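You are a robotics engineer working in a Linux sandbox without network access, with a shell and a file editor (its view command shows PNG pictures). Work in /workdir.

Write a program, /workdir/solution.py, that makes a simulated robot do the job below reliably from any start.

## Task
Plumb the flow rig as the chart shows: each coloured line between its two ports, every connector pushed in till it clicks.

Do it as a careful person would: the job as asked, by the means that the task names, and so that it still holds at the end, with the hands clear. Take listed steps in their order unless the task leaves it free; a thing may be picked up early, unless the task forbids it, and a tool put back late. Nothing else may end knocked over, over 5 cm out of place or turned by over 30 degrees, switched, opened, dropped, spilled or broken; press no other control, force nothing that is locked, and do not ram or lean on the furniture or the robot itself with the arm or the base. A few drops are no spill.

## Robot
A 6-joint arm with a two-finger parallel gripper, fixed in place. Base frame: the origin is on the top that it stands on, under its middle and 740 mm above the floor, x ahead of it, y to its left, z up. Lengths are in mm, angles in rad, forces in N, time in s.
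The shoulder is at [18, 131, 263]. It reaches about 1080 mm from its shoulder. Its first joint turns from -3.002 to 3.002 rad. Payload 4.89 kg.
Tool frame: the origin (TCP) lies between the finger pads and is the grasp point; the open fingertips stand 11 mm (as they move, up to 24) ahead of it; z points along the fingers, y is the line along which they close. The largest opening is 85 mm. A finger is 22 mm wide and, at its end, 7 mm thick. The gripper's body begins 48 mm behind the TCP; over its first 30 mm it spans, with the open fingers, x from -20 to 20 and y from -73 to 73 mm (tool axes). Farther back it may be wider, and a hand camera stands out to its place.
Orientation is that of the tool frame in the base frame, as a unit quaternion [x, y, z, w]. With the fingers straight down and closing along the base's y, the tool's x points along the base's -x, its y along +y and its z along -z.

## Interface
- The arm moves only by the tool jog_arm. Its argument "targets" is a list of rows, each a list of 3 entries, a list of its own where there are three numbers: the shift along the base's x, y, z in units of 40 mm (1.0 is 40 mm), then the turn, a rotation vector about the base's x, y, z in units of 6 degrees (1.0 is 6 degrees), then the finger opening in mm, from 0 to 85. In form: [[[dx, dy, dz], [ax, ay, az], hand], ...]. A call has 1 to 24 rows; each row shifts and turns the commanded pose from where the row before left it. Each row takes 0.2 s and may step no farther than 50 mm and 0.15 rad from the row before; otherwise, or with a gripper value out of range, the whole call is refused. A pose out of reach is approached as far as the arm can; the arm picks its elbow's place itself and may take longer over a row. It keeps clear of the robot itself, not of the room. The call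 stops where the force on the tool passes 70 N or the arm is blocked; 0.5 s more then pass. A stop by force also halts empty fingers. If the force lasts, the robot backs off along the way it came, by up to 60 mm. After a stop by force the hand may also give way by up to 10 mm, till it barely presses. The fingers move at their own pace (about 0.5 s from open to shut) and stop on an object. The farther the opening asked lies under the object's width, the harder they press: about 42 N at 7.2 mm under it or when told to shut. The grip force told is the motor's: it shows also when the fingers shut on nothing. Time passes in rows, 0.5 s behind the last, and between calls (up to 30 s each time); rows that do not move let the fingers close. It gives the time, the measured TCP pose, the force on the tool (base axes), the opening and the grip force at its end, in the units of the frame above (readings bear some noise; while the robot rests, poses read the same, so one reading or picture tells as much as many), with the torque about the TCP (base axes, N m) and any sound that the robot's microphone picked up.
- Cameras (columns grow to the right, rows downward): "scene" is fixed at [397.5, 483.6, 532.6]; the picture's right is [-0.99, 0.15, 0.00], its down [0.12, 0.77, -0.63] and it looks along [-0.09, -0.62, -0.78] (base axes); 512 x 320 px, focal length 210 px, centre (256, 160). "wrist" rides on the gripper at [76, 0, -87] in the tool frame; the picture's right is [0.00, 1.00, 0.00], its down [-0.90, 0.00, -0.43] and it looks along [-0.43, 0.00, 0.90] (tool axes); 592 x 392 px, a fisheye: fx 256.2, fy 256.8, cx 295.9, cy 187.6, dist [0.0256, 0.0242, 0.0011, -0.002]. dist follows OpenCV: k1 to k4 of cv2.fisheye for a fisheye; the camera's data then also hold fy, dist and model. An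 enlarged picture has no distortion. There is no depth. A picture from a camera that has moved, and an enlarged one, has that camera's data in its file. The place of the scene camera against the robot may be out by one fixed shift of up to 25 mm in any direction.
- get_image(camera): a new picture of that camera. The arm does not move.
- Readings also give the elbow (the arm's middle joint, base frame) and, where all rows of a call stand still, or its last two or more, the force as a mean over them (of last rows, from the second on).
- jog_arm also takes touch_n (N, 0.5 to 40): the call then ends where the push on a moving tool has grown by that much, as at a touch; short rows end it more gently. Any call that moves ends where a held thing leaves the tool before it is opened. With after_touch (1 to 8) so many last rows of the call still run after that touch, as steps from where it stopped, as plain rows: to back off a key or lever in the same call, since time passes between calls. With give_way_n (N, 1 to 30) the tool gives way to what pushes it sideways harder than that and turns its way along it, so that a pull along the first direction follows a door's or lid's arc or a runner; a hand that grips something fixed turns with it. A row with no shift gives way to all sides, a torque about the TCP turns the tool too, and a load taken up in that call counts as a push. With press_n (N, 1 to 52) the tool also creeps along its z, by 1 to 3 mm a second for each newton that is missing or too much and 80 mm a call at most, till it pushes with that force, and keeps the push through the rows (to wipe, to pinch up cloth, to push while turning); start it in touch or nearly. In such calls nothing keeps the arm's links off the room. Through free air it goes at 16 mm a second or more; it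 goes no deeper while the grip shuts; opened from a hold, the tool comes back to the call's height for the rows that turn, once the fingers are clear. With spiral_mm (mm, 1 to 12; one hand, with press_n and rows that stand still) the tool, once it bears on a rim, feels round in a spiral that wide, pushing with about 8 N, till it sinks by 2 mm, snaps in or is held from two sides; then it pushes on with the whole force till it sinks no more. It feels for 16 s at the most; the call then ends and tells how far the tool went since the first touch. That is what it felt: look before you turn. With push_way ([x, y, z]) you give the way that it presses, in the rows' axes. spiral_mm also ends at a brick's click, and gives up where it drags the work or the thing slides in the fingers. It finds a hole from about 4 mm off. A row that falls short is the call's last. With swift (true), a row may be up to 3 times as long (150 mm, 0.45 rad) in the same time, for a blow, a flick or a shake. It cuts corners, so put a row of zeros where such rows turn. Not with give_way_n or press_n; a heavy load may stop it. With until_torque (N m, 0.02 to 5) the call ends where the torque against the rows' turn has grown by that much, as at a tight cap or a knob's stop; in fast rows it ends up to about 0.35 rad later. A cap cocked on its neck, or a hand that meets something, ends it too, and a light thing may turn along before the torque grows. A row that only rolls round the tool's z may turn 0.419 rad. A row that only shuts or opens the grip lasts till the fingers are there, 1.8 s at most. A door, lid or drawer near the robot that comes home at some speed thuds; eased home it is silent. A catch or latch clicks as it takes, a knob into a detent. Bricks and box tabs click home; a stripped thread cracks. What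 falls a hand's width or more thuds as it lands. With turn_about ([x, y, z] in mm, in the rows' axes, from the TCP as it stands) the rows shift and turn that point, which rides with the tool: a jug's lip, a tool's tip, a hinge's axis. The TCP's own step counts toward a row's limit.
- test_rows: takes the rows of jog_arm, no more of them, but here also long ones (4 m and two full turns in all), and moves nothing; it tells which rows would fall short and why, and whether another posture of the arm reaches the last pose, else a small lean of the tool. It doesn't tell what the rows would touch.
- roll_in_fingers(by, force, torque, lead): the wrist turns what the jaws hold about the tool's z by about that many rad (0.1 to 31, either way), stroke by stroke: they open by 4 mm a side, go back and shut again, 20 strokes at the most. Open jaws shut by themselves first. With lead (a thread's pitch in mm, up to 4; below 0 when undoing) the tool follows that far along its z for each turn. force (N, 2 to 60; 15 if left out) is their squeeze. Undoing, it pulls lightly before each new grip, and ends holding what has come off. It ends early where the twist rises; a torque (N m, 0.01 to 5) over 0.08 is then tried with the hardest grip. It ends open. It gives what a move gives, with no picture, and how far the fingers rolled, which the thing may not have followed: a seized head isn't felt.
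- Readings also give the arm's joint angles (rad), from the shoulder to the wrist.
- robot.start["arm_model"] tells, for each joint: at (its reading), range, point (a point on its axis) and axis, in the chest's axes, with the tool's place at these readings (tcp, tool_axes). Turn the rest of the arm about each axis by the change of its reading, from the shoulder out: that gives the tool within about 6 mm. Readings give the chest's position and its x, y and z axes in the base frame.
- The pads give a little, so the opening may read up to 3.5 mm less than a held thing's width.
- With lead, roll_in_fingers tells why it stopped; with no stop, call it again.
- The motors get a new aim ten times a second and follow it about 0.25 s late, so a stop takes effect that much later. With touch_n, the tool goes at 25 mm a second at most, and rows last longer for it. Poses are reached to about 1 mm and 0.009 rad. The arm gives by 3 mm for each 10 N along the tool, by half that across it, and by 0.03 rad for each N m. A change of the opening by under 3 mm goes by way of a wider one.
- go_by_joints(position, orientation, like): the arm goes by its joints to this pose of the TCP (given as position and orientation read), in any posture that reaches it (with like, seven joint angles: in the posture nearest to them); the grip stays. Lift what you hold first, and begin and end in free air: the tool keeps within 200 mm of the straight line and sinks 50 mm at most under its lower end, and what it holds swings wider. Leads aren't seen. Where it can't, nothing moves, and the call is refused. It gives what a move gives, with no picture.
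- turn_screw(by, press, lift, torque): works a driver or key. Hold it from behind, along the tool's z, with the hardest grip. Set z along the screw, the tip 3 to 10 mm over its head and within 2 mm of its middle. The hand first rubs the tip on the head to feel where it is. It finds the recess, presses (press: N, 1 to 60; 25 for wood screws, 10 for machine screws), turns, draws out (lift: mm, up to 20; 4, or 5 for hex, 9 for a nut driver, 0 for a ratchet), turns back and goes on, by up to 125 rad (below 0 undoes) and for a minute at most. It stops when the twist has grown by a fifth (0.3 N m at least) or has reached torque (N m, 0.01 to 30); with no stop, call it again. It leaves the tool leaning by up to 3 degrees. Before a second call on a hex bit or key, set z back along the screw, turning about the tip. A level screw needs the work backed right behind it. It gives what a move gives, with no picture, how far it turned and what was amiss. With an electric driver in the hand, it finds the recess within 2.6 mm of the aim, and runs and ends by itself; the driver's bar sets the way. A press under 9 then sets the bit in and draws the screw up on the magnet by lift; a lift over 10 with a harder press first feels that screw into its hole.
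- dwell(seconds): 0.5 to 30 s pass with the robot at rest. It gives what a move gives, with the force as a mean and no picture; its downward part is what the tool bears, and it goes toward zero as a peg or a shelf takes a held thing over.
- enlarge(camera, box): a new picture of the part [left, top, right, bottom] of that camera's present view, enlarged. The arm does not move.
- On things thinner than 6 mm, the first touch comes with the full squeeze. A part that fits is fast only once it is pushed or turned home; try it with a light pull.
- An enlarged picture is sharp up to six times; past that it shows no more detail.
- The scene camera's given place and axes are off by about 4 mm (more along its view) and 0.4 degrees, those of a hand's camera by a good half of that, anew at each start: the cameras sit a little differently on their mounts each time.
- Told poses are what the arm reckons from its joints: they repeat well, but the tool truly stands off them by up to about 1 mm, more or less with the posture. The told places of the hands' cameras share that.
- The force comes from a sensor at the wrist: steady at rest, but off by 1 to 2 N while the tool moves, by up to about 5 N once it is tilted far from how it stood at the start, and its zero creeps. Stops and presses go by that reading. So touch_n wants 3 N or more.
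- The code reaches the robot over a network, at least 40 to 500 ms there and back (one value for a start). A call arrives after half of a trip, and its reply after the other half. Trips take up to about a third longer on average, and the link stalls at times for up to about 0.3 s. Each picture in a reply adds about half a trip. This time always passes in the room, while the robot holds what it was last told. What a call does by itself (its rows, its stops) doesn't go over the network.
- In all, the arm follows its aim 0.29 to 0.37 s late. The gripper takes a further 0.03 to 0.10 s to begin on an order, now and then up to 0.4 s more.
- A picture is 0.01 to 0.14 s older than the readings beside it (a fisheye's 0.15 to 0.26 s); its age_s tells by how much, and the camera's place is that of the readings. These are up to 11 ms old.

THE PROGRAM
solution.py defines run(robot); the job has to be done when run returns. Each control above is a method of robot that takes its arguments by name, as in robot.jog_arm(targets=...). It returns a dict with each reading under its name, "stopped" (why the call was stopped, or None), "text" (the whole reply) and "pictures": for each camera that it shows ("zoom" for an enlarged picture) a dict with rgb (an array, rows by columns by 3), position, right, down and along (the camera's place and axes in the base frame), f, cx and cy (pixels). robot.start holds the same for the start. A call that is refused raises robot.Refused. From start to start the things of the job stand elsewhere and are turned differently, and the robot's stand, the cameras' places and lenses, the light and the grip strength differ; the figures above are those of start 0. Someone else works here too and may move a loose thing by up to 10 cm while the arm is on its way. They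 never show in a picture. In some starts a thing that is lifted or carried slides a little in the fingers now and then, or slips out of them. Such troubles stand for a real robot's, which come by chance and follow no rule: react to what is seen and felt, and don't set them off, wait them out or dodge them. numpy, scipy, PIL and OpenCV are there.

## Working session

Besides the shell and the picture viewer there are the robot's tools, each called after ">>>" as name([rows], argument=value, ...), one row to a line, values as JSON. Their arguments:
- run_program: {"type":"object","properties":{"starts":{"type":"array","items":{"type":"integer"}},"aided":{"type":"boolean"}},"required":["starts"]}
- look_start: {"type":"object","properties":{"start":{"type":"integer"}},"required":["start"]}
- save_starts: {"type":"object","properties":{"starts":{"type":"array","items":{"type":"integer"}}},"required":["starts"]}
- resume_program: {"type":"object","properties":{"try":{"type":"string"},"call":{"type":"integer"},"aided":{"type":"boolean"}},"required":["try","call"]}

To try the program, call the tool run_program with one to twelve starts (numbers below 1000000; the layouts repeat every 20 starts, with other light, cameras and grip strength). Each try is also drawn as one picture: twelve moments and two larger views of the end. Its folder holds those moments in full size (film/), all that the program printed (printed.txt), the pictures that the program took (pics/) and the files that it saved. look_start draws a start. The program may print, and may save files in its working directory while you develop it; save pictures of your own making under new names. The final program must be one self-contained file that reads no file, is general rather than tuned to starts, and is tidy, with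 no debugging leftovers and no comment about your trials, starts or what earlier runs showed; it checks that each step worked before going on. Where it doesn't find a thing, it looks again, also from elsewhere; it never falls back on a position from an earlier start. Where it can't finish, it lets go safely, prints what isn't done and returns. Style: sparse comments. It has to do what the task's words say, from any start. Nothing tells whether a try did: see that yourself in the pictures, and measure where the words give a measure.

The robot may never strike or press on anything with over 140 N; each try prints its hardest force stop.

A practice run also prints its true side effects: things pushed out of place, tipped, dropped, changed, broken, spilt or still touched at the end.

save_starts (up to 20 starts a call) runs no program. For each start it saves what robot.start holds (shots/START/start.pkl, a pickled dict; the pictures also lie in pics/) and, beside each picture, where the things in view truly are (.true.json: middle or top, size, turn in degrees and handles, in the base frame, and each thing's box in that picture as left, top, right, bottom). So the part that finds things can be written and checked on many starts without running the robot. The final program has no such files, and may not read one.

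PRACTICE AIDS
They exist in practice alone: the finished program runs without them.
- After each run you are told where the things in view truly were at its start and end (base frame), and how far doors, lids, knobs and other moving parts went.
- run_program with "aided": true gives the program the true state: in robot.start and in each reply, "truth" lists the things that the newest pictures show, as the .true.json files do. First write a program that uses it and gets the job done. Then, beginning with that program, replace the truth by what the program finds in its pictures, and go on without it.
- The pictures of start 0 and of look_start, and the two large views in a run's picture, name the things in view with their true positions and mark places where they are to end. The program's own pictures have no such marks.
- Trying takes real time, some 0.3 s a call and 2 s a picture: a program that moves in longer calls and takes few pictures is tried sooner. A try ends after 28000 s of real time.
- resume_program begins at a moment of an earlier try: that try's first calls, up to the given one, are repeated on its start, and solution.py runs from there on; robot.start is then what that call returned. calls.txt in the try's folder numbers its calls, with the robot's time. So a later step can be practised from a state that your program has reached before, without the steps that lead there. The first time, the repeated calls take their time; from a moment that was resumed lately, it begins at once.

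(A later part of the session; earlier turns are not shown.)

View /workdir/dev/a.png

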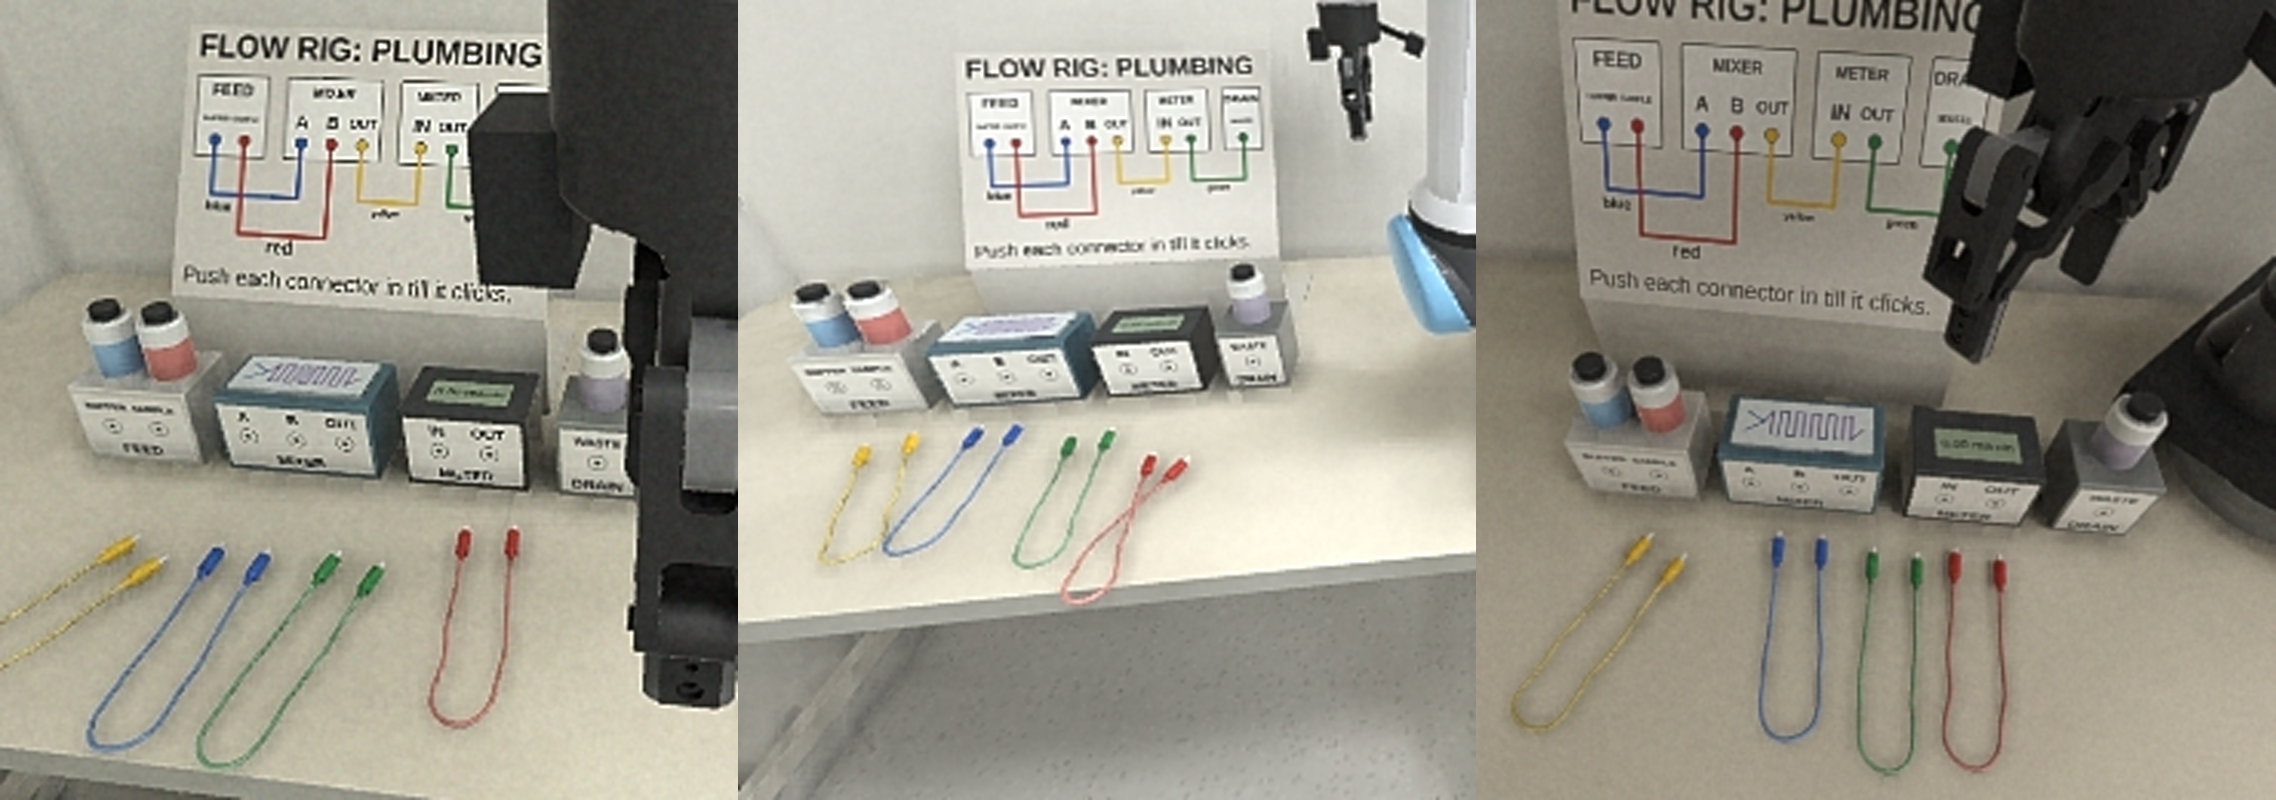

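```bash
cd /workdir; cat > dev/base.py <<'E'
import numpy as np, cv2, pickle, os, time
from scipy.spatial.transform import Rotation as Rot
def tool_R(heading, tilt=0.0):
    # heading: angle of tool x in the base plane; tilt: fingers lean away from tool x
    x=np.array([np.cos(heading),np.sin(heading),0.]); z=np.array([0,0,-1.])
    z2=z*np.cos(tilt)-x*np.sin(tilt); x2=x*np.cos(tilt)+z*np.sin(tilt)
    return np.column_stack([x2,np.cross(z2,x2),z2])
class Arm:
    def __init__(s,robot):
        s.r=robot; s.last=robot.start; s.p=np.array(s.last['position'],float); s.R=Rot.from_quat(s.last['orientation']).as_matrix(); s.g=85; s.log=[]
    def go(s,p,R=None,g=None,step=40,hold=0,**kw):
        R=s.R if R is None else R; g=s.g if g is None else g
        d=np.array(p,float)-s.p; rv=Rot.from_matrix(R@s.R.T).as_rotvec()
        n=int(max(1,np.ceil(np.linalg.norm(d)/step),np.ceil(np.linalg.norm(rv)/0.14)))
        rows=[[list(d/n/40),list(np.degrees(rv)/n/6),g]]*n+[[[0,0,0],[0,0,0],g]]*hold
        for i in range(0,len(rows),24):
            t=time.time()
            s.last=s.r.jog_arm(targets=rows[i:i+24],**kw)
        s.p=np.array(p,float); s.R=R; s.g=g
        print('go',np.round(p,1),round(time.time()-t,2),list(s.last.get('pictures',{})),s.last['text'].replace('\n',' | '))
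        s.log.append(s.last)
        return s.last
    def pic(s,cam='wrist'):
        r=s.r.get_image(camera=cam); s.log.append(r); return r
    def zoom(s,box,cam='wrist'):
        r=s.r.enlarge(camera=cam,box=box); s.log.append(r); return r
    def save(s):
        pickle.dump(s.log,open('log.pkl','wb'))
E
cat dev/base.py > solution.py; cat >> solution.py <<'E'
def run(robot):
    a=Arm(robot)
    print(os.getcwd(), os.listdir('.'), os.path.exists('/workdir/dev'), [m for m in dir(robot) if m[0]!='_'])
    a.go([720,100,300],tool_R(np.pi/2))
    r=a.pic(); print(r['text'], r.keys())
    a.go([720,-20,150])
    a.pic()
    r=a.zoom([148,0,444,196]); print(r['text'], {k:v for k,v in r['pictures']['zoom'].items() if k!='rgb'}, r['pictures']['zoom']['rgb'].shape)
    a.go([720,-70,70],tool_R(np.pi/2,0.3))
    a.pic()
    a.zoom([200,60,400,200])
    a.go([680,-40,50],tool_R(np.pi/2,0.0))
    a.pic()
    a.zoom([200,60,400,200])
    a.go([680,-40,50],g=12,hold=3)
    a.pic()
    a.zoom([0,60,300,320],'scene')
    a.save()
E
```

```text
(no output)
```

>>> run_program(starts=[10], aided=true)

```text
start 10: the program ran to its end; ended at 12 s after 14 calls; force stops 0; side effects: none; picture: runs/003_start10/film.png
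truly, at the start (base frame, mm): blue line middle [785.0, 85.0, 3.0]; blue luer connector middle [803.0, -16.0, 6.0], turned 178.0 degrees; blue luer connector middle [759.0, -14.0, 6.0], turned 178.0 degrees; red line middle [553.0, 35.0, 3.0]; red luer connector middle [588.0, -62.0, 6.0], turned -173.0 degrees; red luer connector middle [544.0, -68.0, 6.0], turned -173.0 degrees; yellow line middle [923.0, 79.0, 3.0]; yellow luer connector middle [893.0, -20.0, 6.0], turned 151.0 degrees; yellow luer connector middle [855.0, 2.0, 6.0], turned 151.0 degrees; green line middle [696.0, 84.0, 3.0]; green luer connector middle [699.0, -19.0, 6.0], turned 169.0 degrees; green luer connector middle [656.0, -11.0, 6.0], turned 169.0 degrees
truly, at the end (base frame, mm): blue line middle [785.0, 85.0, 3.0]; blue luer connector middle [803.0, -16.0, 6.0], turned 178.0 degrees; blue luer connector middle [759.0, -14.0, 6.0], turned 178.0 degrees; red line middle [553.0, 35.0, 3.0]; red luer connector middle [588.0, -62.0, 6.0], turned -173.0 degrees; red luer connector middle [544.0, -68.0, 6.0], turned -173.0 degrees; yellow line middle [923.0, 79.0, 3.0]; yellow luer connector middle [893.0, -20.0, 6.0], turned 151.0 degrees; yellow luer connector middle [855.0, 2.0, 6.0], turned 151.0 degrees; green line middle [696.0, 84.0, 3.0]; green luer connector middle [699.0, -19.0, 6.0], turned 169.0 degrees; green luer connector middle [656.0, -11.0, 6.0], turned 169.0 degrees; plumbing chart middle [754.0, -365.0, 193.0], turned 179.0 degrees
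] | joints allow a turn about the tool's z of: [1.396, -4.538] | chest position: [0.2, -0.0, 262.9] | chest axes: [[1.0, -0.0001, 0.0], [0.0001, 1.0, 0.0], [0.0, 0.0, 1.0]]
taken dict_keys(['stopped', 'text', 'taken', 'truth', 'pictures'])
go [720 -20 150] 1.3 [] time_s: 5.2 | position: [720.5, -20.2, 149.7] | orientation: [0.707, 0.707, 0.001, -0.001] | contact_force: [0.8, -0.3, -0.6] | ft_torque: [0.03, 0.12, 0.02] | finger_gap: 85.0 | grip_force: 0.1 | joint angles: [-0.236, 0.569, 0.0, 1.627, 2.196, 1.569, 1.335] | elbow: [284.0, -47.0, 621.0] | joints allow a turn about the tool's z of: [1.571, -4.363] | chest position: [0.2, -0.0, 262.9] | chest axes: [[1.0, -0.0001, 0.0], [0.0001, 1.0, 0.0], [0.0, 0.0, 1.0]]
1.48 times; it has an f, cx and cy of its own {'position': array([720.8,  55.4, 236.8]), 'right': array([ 1.e+00, -0.e+00,  8.e-04]), 'down': array([-4.000e-04, -9.023e-01,  4.310e-01]), 'along': array([ 7.000e-04, -4.310e-01, -9.023e-01]), 'f': 379.7, 'cx': 295.6, 'cy': 476.1, 'age_s': 0.179} (592, 592, 3)
go [720 -70  70] 0.83 [] time_s: 6.9 | position: [720.5, -70.2, 69.5] | orientation: [0.699, 0.699, -0.106, 0.104] | contact_force: [-0.2, -1.4, 1.0] | ft_torque: [0.2, 0.01, 0.0] | finger_gap: 85.0 | grip_force: 0.1 | joint angles: [-0.202, 0.721, 0.0, 1.672, 2.452, 1.864, 1.36] | elbow: [336.0, -50.0, 582.1] | joints allow a turn about the tool's z of: [1.571, -4.363] | chest position: [0.2, -0.0, 262.9] | chest axes: [[1.0, 0.0, 0.0], [0.0, 1.0, 0.0], [0.0, 0.0, 1.0]]
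go [680 -40  50] 0.92 [] time_s: 8.6 | position: [680.9, -40.0, 49.6] | orientation: [0.707, 0.707, 0.002, 0.002] | contact_force: [0.4, -1.2, -0.2] | ft_torque: [0.15, 0.07, 0.02] | finger_gap: 85.0 | grip_force: 0.1 | joint angles: [-0.281, 0.665, 0.0, 1.805, 2.475, 1.569, 1.288] | elbow: [314.1, -66.0, 598.1] | joints allow a turn about the tool's z of: [1.745, -4.189] | chest position: [0.2, -0.0, 262.9] | chest axes: [[1.0, 0.0, 0.0], [0.0, 1.0, 0.0], [0.0, 0.0, 1.0]]
go [680 -40  50] 1.96 [] time_s: 11.1 | position: [681.0, -40.3, 49.5] | orientation: [0.707, 0.707, 0.002, 0.001] | contact_force: [0.7, -1.1, 0.1] | mean force: [0.47, -0.96, 0.13] | ft_torque: [0.16, 0.1, 0.01] | finger_gap: 11.7 | grip_force: 0.0 | joint angles: [-0.283, 0.665, 0.0, 1.803, 2.473, 1.569, 1.288] | elbow: [314.1, -66.0, 598.1] | joints allow a turn about the tool's z of: [1.745, -4.189] | chest position: [0.2, -0.0, 262.9] | chest axes: [[1.0, 0.0, 0.0], [0.0, 1.0, 0.0], [0.0, 0.0, 1.0]]
```

```bash
cd /workdir; ls -R runs/003_start10; head -c 1500 runs/003_start10/printed.txt; cat runs/003_start10/calls.txt | cut -c1-200
```

```text
runs/003_start10:
calls.txt
film
film.png
log.pkl
pics
printed.txt
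solution.py

runs/003_start10/film:
00_0s.png
01_0s.png
02_5s.png
03_5s.png
04_5s.png
05_5s.png
06_11s.png
07_11s.png
08_11s.png
09_11s.png
10_12s.png
11_12s.png

runs/003_start10/pics:
000_scene.json
000_scene.png
000_wrist.json
000_wrist.png
002_wrist.json
002_wrist.png
005_wrist.json
005_wrist.png
006_zoom.json
006_zoom.png
008_wrist.json
008_wrist.png
009_zoom.json
009_zoom.png
011_wrist.json
011_wrist.png
012_zoom.json
012_zoom.png
015_wrist.json
015_wrist.png
016_zoom.json
016_zoom.png
/workdir/runs/003_start10 ['.link', 'solution.py', 'printed.txt', 'pics'] True ['Refused', 'start']
go [720 100 300] 1.75 [] time_s: 3.2 | position: [720.6, 99.5, 299.5] | orientation: [0.708, 0.707, 0.0, -0.001] | contact_force: [-0.2, -0.8, -0.1] | ft_torque: [0.11, -0.01, 0.02] | finger_gap: 85.0 | grip_force: 0.0 | joint angles: [-0.052, 0.431, 0.0, 1.417, 1.848, 1.571, 1.52] | elbow: [237.9, -2.1, 649.0] | joints allow a turn about the tool's z of: [1.396, -4.538] | chest position: [0.2, -0.0, 262.9] | chest axes: [[1.0, -0.0001, 0.0], [0.0001, 1.0, 0.0], [0.0, 0.0, 1.0]]
taken dict_keys(['stopped', 'text', 'taken', 'truth', 'pictures'])
go [720 -20 150] 1.3 [] time_s: 5.2 | position: [720.5, -20.2, 149.7] | orientation: [0.707, 0.707, 0.001, -0.001] | contact_force: [0.8, -0.3, -0.6] | ft_torque: [0.03, 0.12, 0.02] | finger_gap: 85.0 | grip_force: 0.1 | joint angles: [-0.236, 0.569, 0.0, 1.627, 2.196, 1.569, 1.335] | elbow: [284.0, -47.0, 621.0] | joints allow a turn about the tool's z of: [1.571, -4.363] | chest position: [0.2, -0.0, 262.9] | chest axes: [[1.0, -0.0001, 0.0], [0.0001, 1.0, 0.0], [0.0, 0.0, 1.0]]
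1.48 times; it has an f, cx and cy of its own {'position': array([720.8,  55.4, 236.8]), 'right': array([ 1.e+00, -0.e+00,  8.e-04]), 'down': array([-4.000e-04, -9.023e-01,  4.310e-01]), 'along': array([ 7.000e-04, -4.310e-01, -9.023e-01]), 'f': 379.7, 'cx': 295.6, 'cy': 476.1, 'age_s': 0.179} (592, 592, 3)
go [720 -70  70] 0.83 [] time_s: 6.9 | position: [720.1 3.2 s jog_arm
2 3.4 s get_image
3 5.2 s jog_arm
4 5.3 s get_image
5 5.5 s enlarge
6 6.9 s jog_arm
7 7.0 s get_image
8 7.2 s enlarge
9 8.6 s jog_arm
10 8.7 s get_image
11 8.9 s enlarge
12 11.1 s jog_arm
13 11.2 s get_image
14 11.4 s enlarge
```

```bash
cd /workdir; cat > dev/m.py <<'E'
import sys,cv2,numpy as np
# usage: m.py cols width files...
cols=int(sys.argv[1]);W=int(sys.argv[2]);fs=sys.argv[3:]
ims=[]
for f in fs:
    im=cv2.imread(f)
    im=cv2.resize(im,(W,int(W*im.shape[0]/im.shape[1])),interpolation=cv2.INTER_AREA if W<im.shape[1] else cv2.INTER_CUBIC)
    cv2.putText(im,f.split('/')[-1][:-4],(5,16),0,0.5,(0,0,255),1)
    ims.append(im)
rows=[]
for i in range(0,len(ims),cols):
    r=ims[i:i+cols];H=max(x.shape[0] for x in r)
    r=[np.pad(x,((0,H-x.shape[0]),(0,0),(0,0))) for x in r]
    while len(r)<cols:r.append(r[0]*0)
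    rows.append(np.hstack(r))
cv2.imwrite('/workdir/dev/a.png',np.vstack(rows))
E
cd runs/003_start10/pics; python3 /workdir/dev/m.py 3 592 002_wrist.png 005_wrist.png 008_wrist.png 011_wrist.png 015_wrist.png 016_zoom.png 006_zoom.png 009_zoom.png 012_zoom.png; cat 009_zoom.json 012_zoom.json 016_zoom.json
```

```text
{"position": [720.9, 27.8, 130.3], "right": [1.0, -0.0002, -0.0018], "down": [0.0012, -0.7344, 0.6788], "along": [-0.0014, -0.6788, -0.7344], "f": 666.3, "cx": 282.4, "cy": 468.1, "age_s": 0.203}{"position": [680.8, 35.8, 137.2], "right": [1.0, -0.0001, 0.0053], "down": [-0.0024, -0.9025, 0.4307], "along": [0.0048, -0.4307, -0.9025], "f": 666.3, "cx": 282.4, "cy": 468.1, "age_s": 0.177}{"position": [402.7, 477.3, 540.2], "right": [-0.9929, -0.1185, 0.0], "down": [-0.0582, 0.4876, -0.8711], "along": [0.1033, -0.865, -0.4911], "f": 325.5, "cx": 315.1, "cy": 123.1, "age_s": 0.076}
```

View /workdir/dev/a.png

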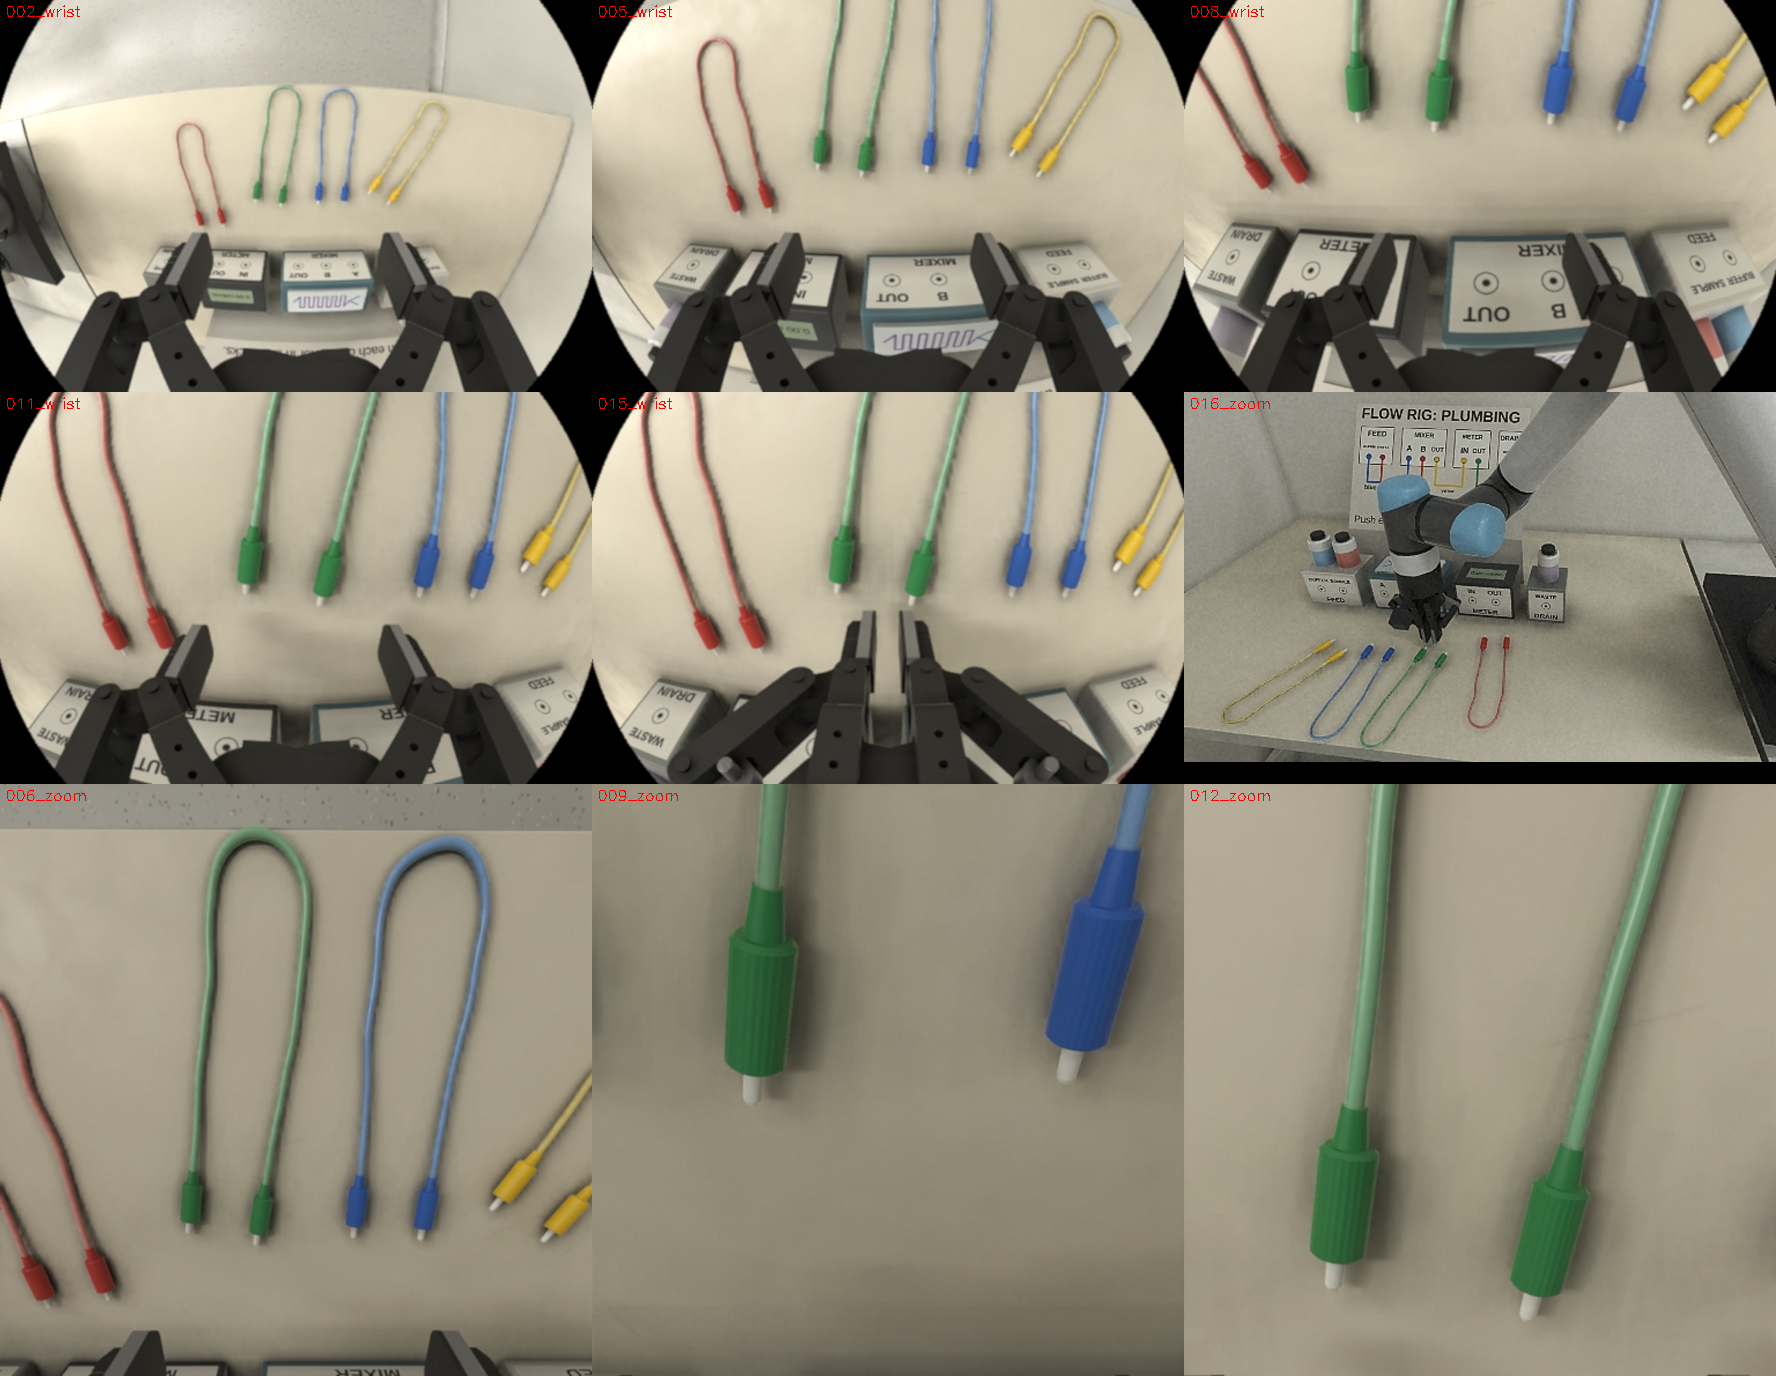

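```bash
cd /workdir; cat dev/base.py > solution.py; sed -i "s/^        print('go'.*/        print('go',np.round(p,1),s.last['position'],s.last['contact_force'],s.last['stopped'])/" dev/base.py; cat dev/base.py > solution.py; cat >> solution.py <<'E'
def run(robot):
    a=Arm(robot)
    a.zoom([220,40,460,300],'scene')
    a.go([720,30,200],tool_R(np.pi/2,0.8))
    a.pic()
    a.zoom([130,30,462,260])
    a.go([760,-80,90],tool_R(np.pi/2,0.8))
    a.pic()
    a.zoom([200,60,400,260])
    a.go([760,-110,70],tool_R(np.pi/2,0.8))
    a.pic()
    a.zoom([240,100,340,200])
    a.go([640,-80,90],tool_R(np.pi/2,0.8))
    a.zoom([200,60,400,260])
    a.go([880,-80,90],tool_R(np.pi/2,0.8))
    a.zoom([200,60,400,260])
    a.go([540,-80,90],tool_R(np.pi/2,0.8))
    a.zoom([200,60,400,260])
    a.go([740,-80,100],tool_R(np.pi/2+0.9,0.7))
    a.zoom([200,40,400,240])
    a.go([700,-60,250],tool_R(np.pi/2,0.0))
    a.go([700,-200,250],tool_R(np.pi/2,0.0))
    a.pic()
    a.save()
E
```

```text
(no output)
```

```bash
cd /workdir; python3 - <<'E'
s=open('solution.py').read()
s=s.replace("a.go([700,-200,250],tool_R(np.pi/2,0.0))","a.go([700,-130,200],tool_R(np.pi/2,0.2))")
open('solution.py','w').write(s)
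E
```

```text
(no output)
```

>>> run_program(starts=[10], aided=true)

```text
start 10: the program ran to its end; ended at 21 s after 21 calls; force stops 0; side effects: none; picture: runs/004_start10/film.png
truly, at the start (base frame, mm): blue line middle [785.0, 85.0, 3.0]; blue luer connector middle [803.0, -16.0, 6.0], turned 178.0 degrees; blue luer connector middle [759.0, -14.0, 6.0], turned 178.0 degrees; red line middle [553.0, 35.0, 3.0]; red luer connector middle [588.0, -62.0, 6.0], turned -173.0 degrees; red luer connector middle [544.0, -68.0, 6.0], turned -173.0 degrees; yellow line middle [923.0, 79.0, 3.0]; yellow luer connector middle [893.0, -20.0, 6.0], turned 151.0 degrees; yellow luer connector middle [855.0, 2.0, 6.0], turned 151.0 degrees; green line middle [696.0, 84.0, 3.0]; green luer connector middle [699.0, -19.0, 6.0], turned 169.0 degrees; green luer connector middle [656.0, -11.0, 6.0], turned 169.0 degrees
truly, at the end (base frame, mm): blue line middle [785.0, 85.0, 3.0]; blue luer connector middle [803.0, -16.0, 6.0], turned 178.0 degrees; blue luer connector middle [759.0, -14.0, 6.0], turned 178.0 degrees; red line middle [553.0, 35.0, 3.0]; red luer connector middle [588.0, -62.0, 6.0], turned -173.0 degrees; red luer connector middle [544.0, -68.0, 6.0], turned -173.0 degrees; yellow line middle [923.0, 79.0, 3.0]; yellow luer connector middle [893.0, -20.0, 6.0], turned 151.0 degrees; yellow luer connector middle [855.0, 2.0, 6.0], turned 151.0 degrees; green line middle [696.0, 84.0, 3.0]; green luer connector middle [699.0, -19.0, 6.0], turned 169.0 degrees; green luer connector middle [656.0, -11.0, 6.0], turned 169.0 degrees; plumbing chart middle [754.0, -365.0, 193.0], turned 179.0 degrees
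go [720  30 200] [720.4, 29.3, 199.7] [-1.4, -3.6, 1.8] None
go [760 -80  90] [760.7, -80.2, 89.8] [-1.1, -3.6, 1.5] None
go [ 760 -110   70] [760.4, -110.8, 69.9] [-0.8, -3.2, 1.7] None
go [640 -80  90] [640.7, -80.4, 90.5] [-0.3, -3.5, 1.9] None
go [880 -80  90] [880.3, -80.0, 89.8] [-0.4, -3.8, 1.6] None
go [540 -80  90] [540.1, -80.4, 90.0] [-0.5, -3.2, 1.1] None
go [740 -80 100] [740.1, -80.7, 100.6] [-0.5, -2.7, 2.7] None
go [700 -60 250] [700.7, -60.0, 251.0] [0.7, -1.1, -1.0] None
go [ 700 -130  200] [701.0, -130.2, 200.2] [-0.6, -0.5, 0.7] None
```

```bash
cd /workdir/runs/004_start10/pics; python3 /workdir/dev/m.py 4 480 $(ls *.png | tail -n +3)
```

```text
(no output)
```

View /workdir/dev/a.png

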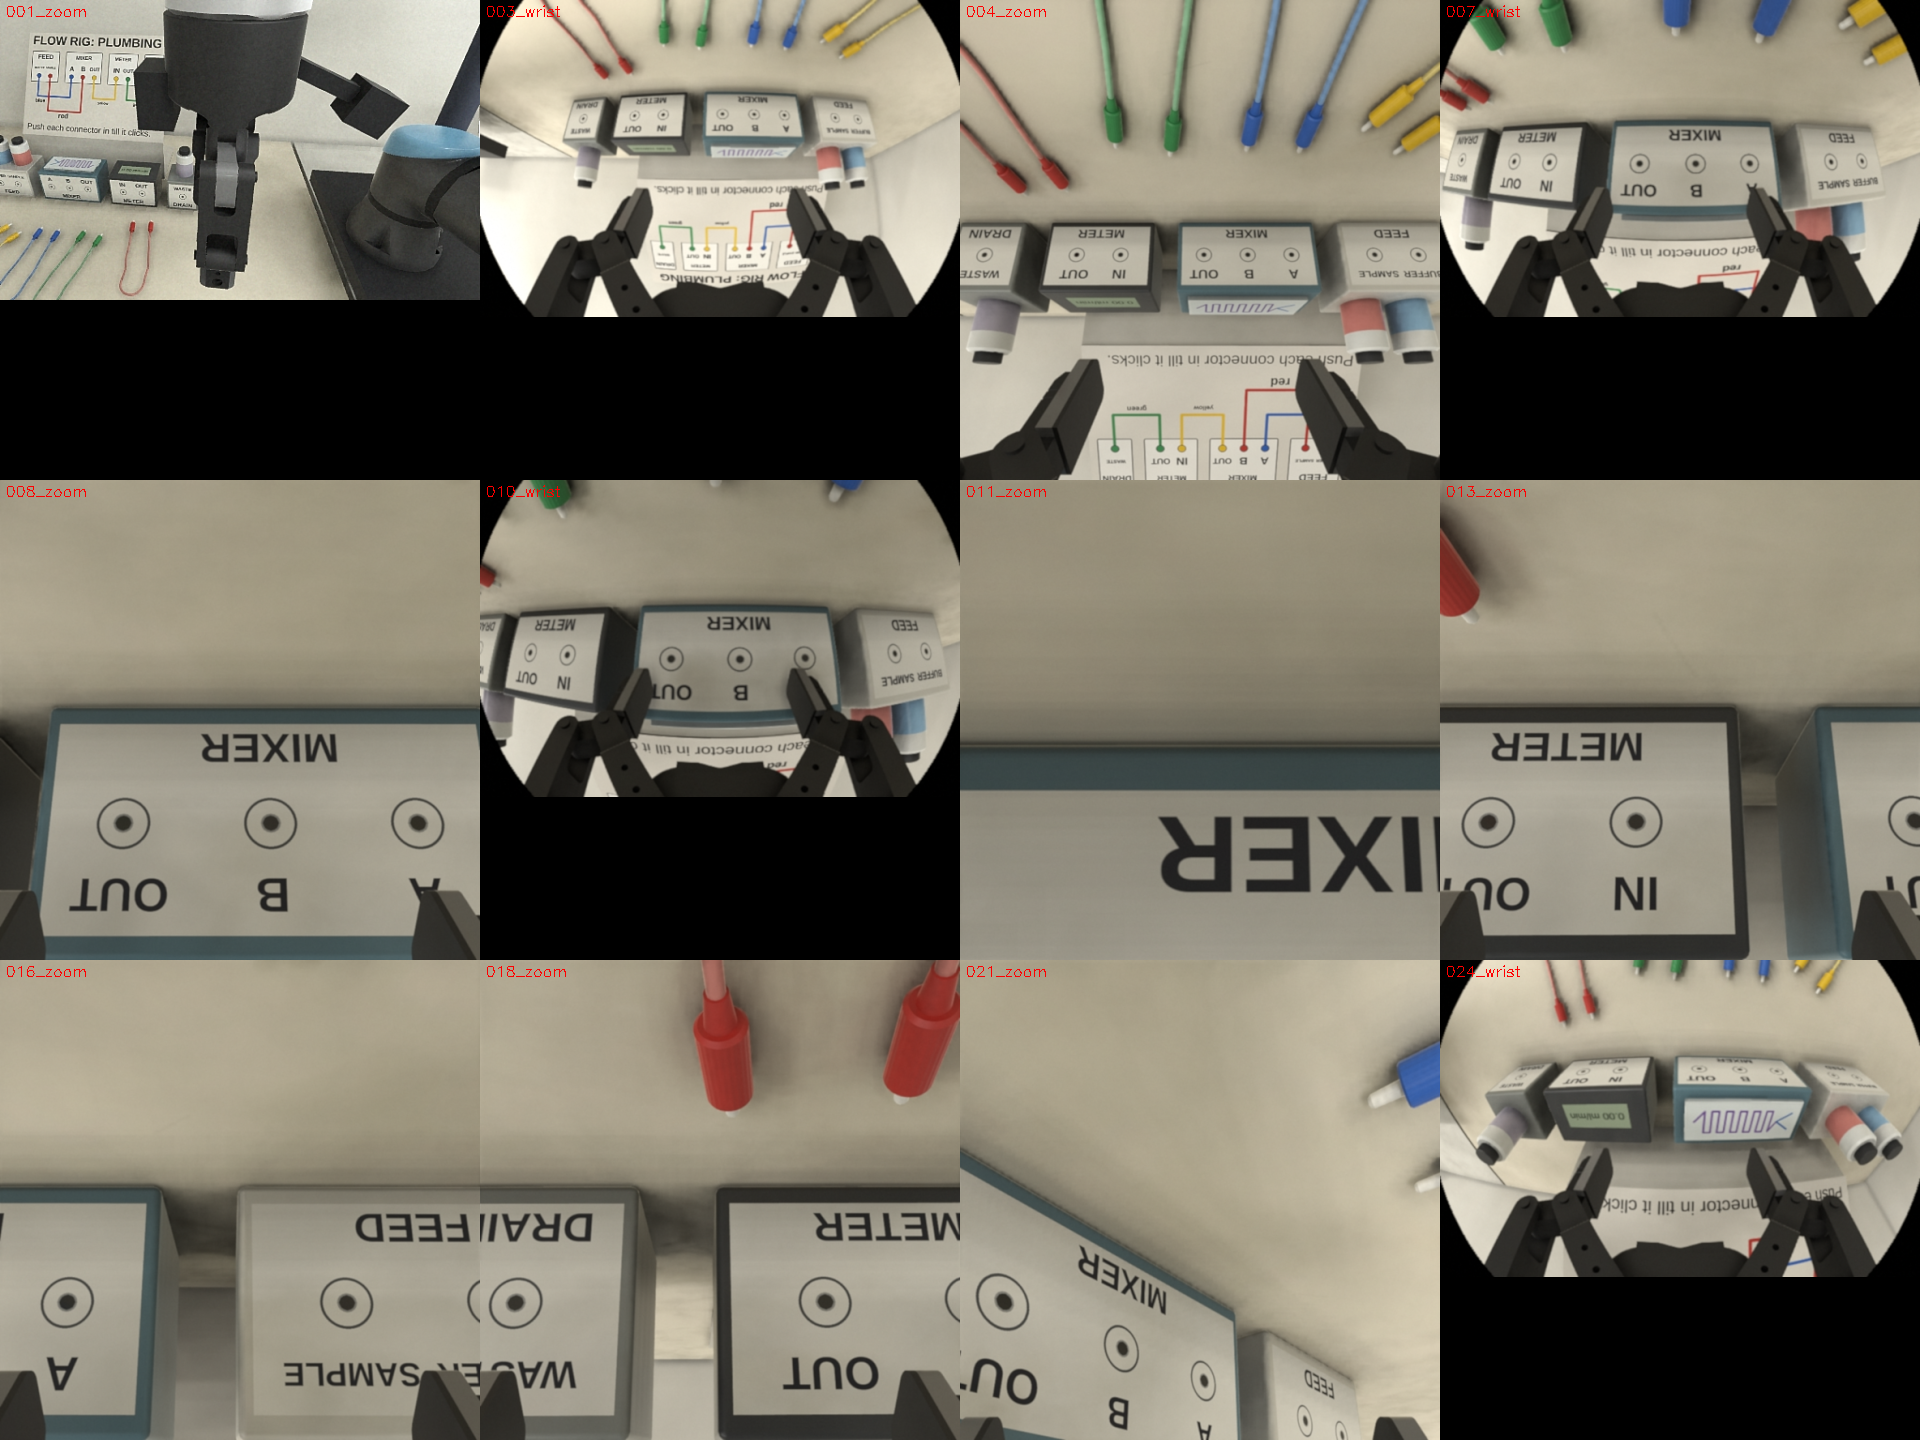

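```bash
cd /workdir; cat > dev/t1.py <<'E'
import numpy as np, cv2, pickle
log=pickle.load(open('runs/004_start10/log.pkl','rb'))
pics=[r['pictures']['zoom'] for r in log if 'zoom' in r.get('pictures',{})][1:]
def rings(p):
    g=cv2.cvtColor(p['rgb'],cv2.COLOR_RGB2GRAY).astype(np.float32)
    bg=cv2.morphologyEx(g,cv2.MORPH_CLOSE,np.ones((31,31),np.uint8))
    m=((g/(bg+1))<0.75).astype(np.uint8)
    cs,h=cv2.findContours(m,cv2.RETR_TREE,cv2.CHAIN_APPROX_NONE)
    out=[]
    for i,c in enumerate(cs):
        k=h[0][i][2]
        if k<0 or len(c)<20: continue
        k2=h[0][k][2]
        if k2<0: continue
        e=cv2.fitEllipse(c); e2=cv2.fitEllipse(cs[k])
        if abs(cv2.contourArea(c)/(np.pi/4*e[1][0]*e[1][1])-1)>0.05: continue
        M=cv2.moments(cs[k2])
        if M['m00']==0: continue
        out.append((M['m10']/M['m00'],M['m01']/M['m00'],e[1],e2[1],2*np.sqrt(M['m00']/np.pi)))
    return out
def ray(p,u,v):
    d=p['right']*(u-p['cx'])/p['f']+p['down']*(v-p['cy'])/p['f']+p['along']; return d/np.linalg.norm(d)
obs=[]
for p in pics:
    for r in rings(p):
        d=ray(p,r[0],r[1]); o=p['position']; t=(-175-o[1])/d[1]
        obs.append((o+t*d,o,d,r,p))
groups=[]
for o in obs:
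    for g in groups:
        if np.linalg.norm(g[0][0]-o[0])<18: g.append(o);break
    else: groups.append([o])
for g in sorted(groups,key=lambda g:g[0][0][0]):
    if len(g)<2: print('single',g[0][0]); continue
    A=sum(np.eye(3)-np.outer(o[2],o[2]) for o in g); b=sum((np.eye(3)-np.outer(o[2],o[2]))@o[1] for o in g)
    X=np.linalg.solve(A,b)
    print(X.round(1),[round(np.linalg.norm(np.cross(X-o[1],o[2])),2) for o in g],[np.round(np.array([max(o[3][2]),max(o[3][3]),o[3][4]])*((X-o[1])@o[4]['along'])/o[4]['f'],1) for o in g])
E
python3 dev/t1.py
```

```text
single [ 462.90320078 -175.           39.60967586]
single [ 568.18992961 -175.           39.61702611]
single [ 587.53367497 -175.           39.57724201]
single [ 627.6594231  -175.           39.55907367]
single [ 718.29514398 -175.           39.59181924]
single [ 746.63502723 -175.           30.39844554]
single [ 777.65403074 -175.           39.61530773]
[ 812.3 -178.9   33.4] [np.float64(4.66), np.float64(4.66)] [array([22.4, 20.6,  7.2]), array([22.6, 20.8,  6.1])]
single [ 836.90064862 -175.           39.65976198]
single [ 871.48776598 -175.           30.46503754]
single [ 927.66594686 -175.           39.41004611]
```

```bash
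cd /workdir; sed -i 's/-175-o/-147-o/' dev/t1.py; python3 dev/t1.py
```

```text
single [ 473.24451624 -147.           47.21809602]
[ 579.9 -141.    48.8] [np.float64(0.02), np.float64(0.02)] [array([18.5, 17. ,  5.9]), array([18. , 16.6,  5.8])]
single [ 629.39733911 -147.           47.18756457]
[ 725.8 -138.6   49.6] [np.float64(0.18), np.float64(0.18)] [array([17.9, 16.4,  5.8]), array([17.9, 16.4,  5.4])]
[ 774.8 -138.9   49.5] [np.float64(0.12), np.float64(0.12)] [array([17.6, 16.1,  5.8]), array([17.5, 16.1,  4.7])]
[ 825.3 -140.7   48.8] [np.float64(0.74), np.float64(0.45), np.float64(0.47)] [array([18.4, 16.9,  5.9]), array([18.3, 16.8,  5.9]), array([17.7, 16.4,  4.2])]
single [ 921.42903378 -147.           46.98095253]
```

```bash
cd /workdir; cat > dev/t2.py <<'E'
import numpy as np, cv2, pickle
def proj(p,X):
    d=X-p['position']; x=d@p['right'];y=d@p['down'];z=d@p['along']
    if p.get('model')=='fisheye':
        r=np.hypot(x,y)+1e-9;th=np.arctan2(r,z);k=p['dist'];t2=th*th
        td=th*(1+t2*(k[0]+t2*(k[1]+t2*(k[2]+t2*k[3]))))
        return p['cx']+p['f']*td*x/r,p['cy']+p['fy']*td*y/r
    return p['cx']+p['f']*x/z,p['cy']+p['f']*y/z
def rect(p,o,a,b,W,H,s):
    u,v=np.meshgrid(np.arange(int(W*s))/s,np.arange(int(H*s))/s)
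    X=np.array(o)+u[...,None]*np.array(a)+v[...,None]*np.array(b)
    U,V=proj(p,X)
    return cv2.remap(p['rgb'],U.astype(np.float32),V.astype(np.float32),cv2.INTER_CUBIC)
def grid(im,s,st):
    im=im.copy()
    for i in range(0,im.shape[1],int(s*st)): im[:,i]=im[:,i]*0.7
    for i in range(0,im.shape[0],int(s*st)): im[i]=im[i]*0.7
    return im
if __name__=='__main__':
    log=pickle.load(open('runs/003_start10/log.pkl','rb'))
    z=[r['pictures']['zoom'] for r in log if 'zoom' in r.get('pictures',{})]
    a=np.radians(169+90);t=np.array([np.cos(a),np.sin(a),0]);n=np.cross([0,0,1],t)
    A=grid(rect(z[2],np.array([699,-19,6])-30*t-15*n,t,n,60,30,20),20,5)
    log=pickle.load(open('runs/004_start10/log.pkl','rb'))
    z=[r['pictures']['zoom'] for r in log if 'zoom' in r.get('pictures',{})]
    B=grid(rect(z[1],[1020,-138.5,180],[-1,0,0],[0,0,-1],600,200,2),2,20)
    cv2.imwrite('dev/a.png',np.vstack([A,B])[:,:,::-1])
E
python3 dev/t2.py
```

```text
(no output)
```

View /workdir/dev/a.png

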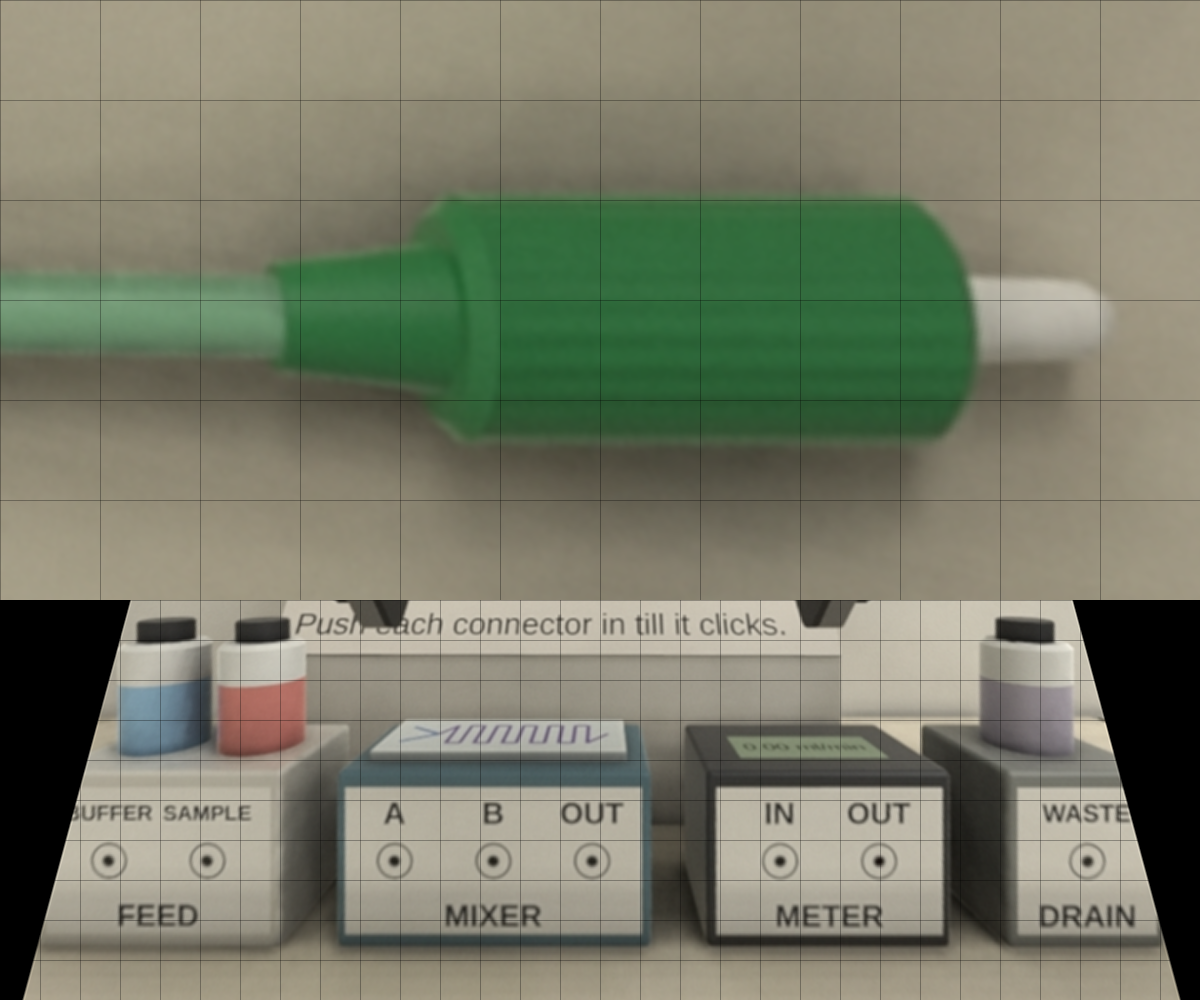

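```bash
cd /workdir; cat dev/base.py > solution.py; cat >> solution.py <<'E'
def show(r): print('   ',r['text'].replace('\n',' | ').split('| joint angles')[0], '|', [ (k,v) for k,v in r.items() if k not in ('text','pictures','truth','time_s','position','orientation','contact_force','ft_torque','finger_gap','grip_force','joint angles','elbow','chest position','chest axes')])
def run(robot):
    a=Arm(robot)
    th=np.radians(20)
    ang=np.radians(169+90);t=np.array([np.cos(ang),np.sin(ang),0])
    R=tool_R(ang-np.pi,th)
    c=np.array([699,-19,6.])+t*2   # contact point
    # contact point in tool frame
    cp=np.array([2.,0,19.5])
    p=c-R@cp
    a.go(p+[0,0,60],R,g=30)
    a.zoom([200,100,400,300])
    a.go(p+[0,0,8],R,g=30,hold=2)
    a.zoom([236,160,356,280])
    a.go(p+[0,0,0],R,g=30,hold=2); show(a.last)
    a.zoom([236,160,356,280])
    a.go(p,R,g=0,hold=4); show(a.last)
    a.zoom([236,160,356,280])
    a.go(p+[0,0,44],R,hold=2); show(a.last)
    a.zoom([236,160,356,280])
    a.pic()
    a.zoom([100,150,300,320],'scene')
    R=tool_R(np.pi/2,th)
    port=np.array([579.5,-138.5,49.5])
    p=port+[0,22,0]-R@cp
    a.go(p+[0,40,0],R,hold=2); show(a.last)
    a.zoom([236,160,356,280])
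    a.pic()
    a.go(p+[0,15,0],R,hold=2); show(a.last)
    a.zoom([236,180,356,300])
    a.go(p+[0,4,0],R,hold=2); show(a.last)
    a.zoom([236,180,356,300])
    for i in range(14):
        a.go(a.p+[0,-1.5,0],hold=2); show(a.last)
        if np.linalg.norm(a.last['contact_force'])>30: break
    a.zoom([236,180,356,300])
    a.go(a.p,g=30,hold=3); show(a.last)
    a.zoom([236,180,356,300])
    a.go(a.p+[0,20,60]);
    a.pic()
    a.zoom([100,150,300,320],'scene')
    a.save()
E
```

```text
(no output)
```

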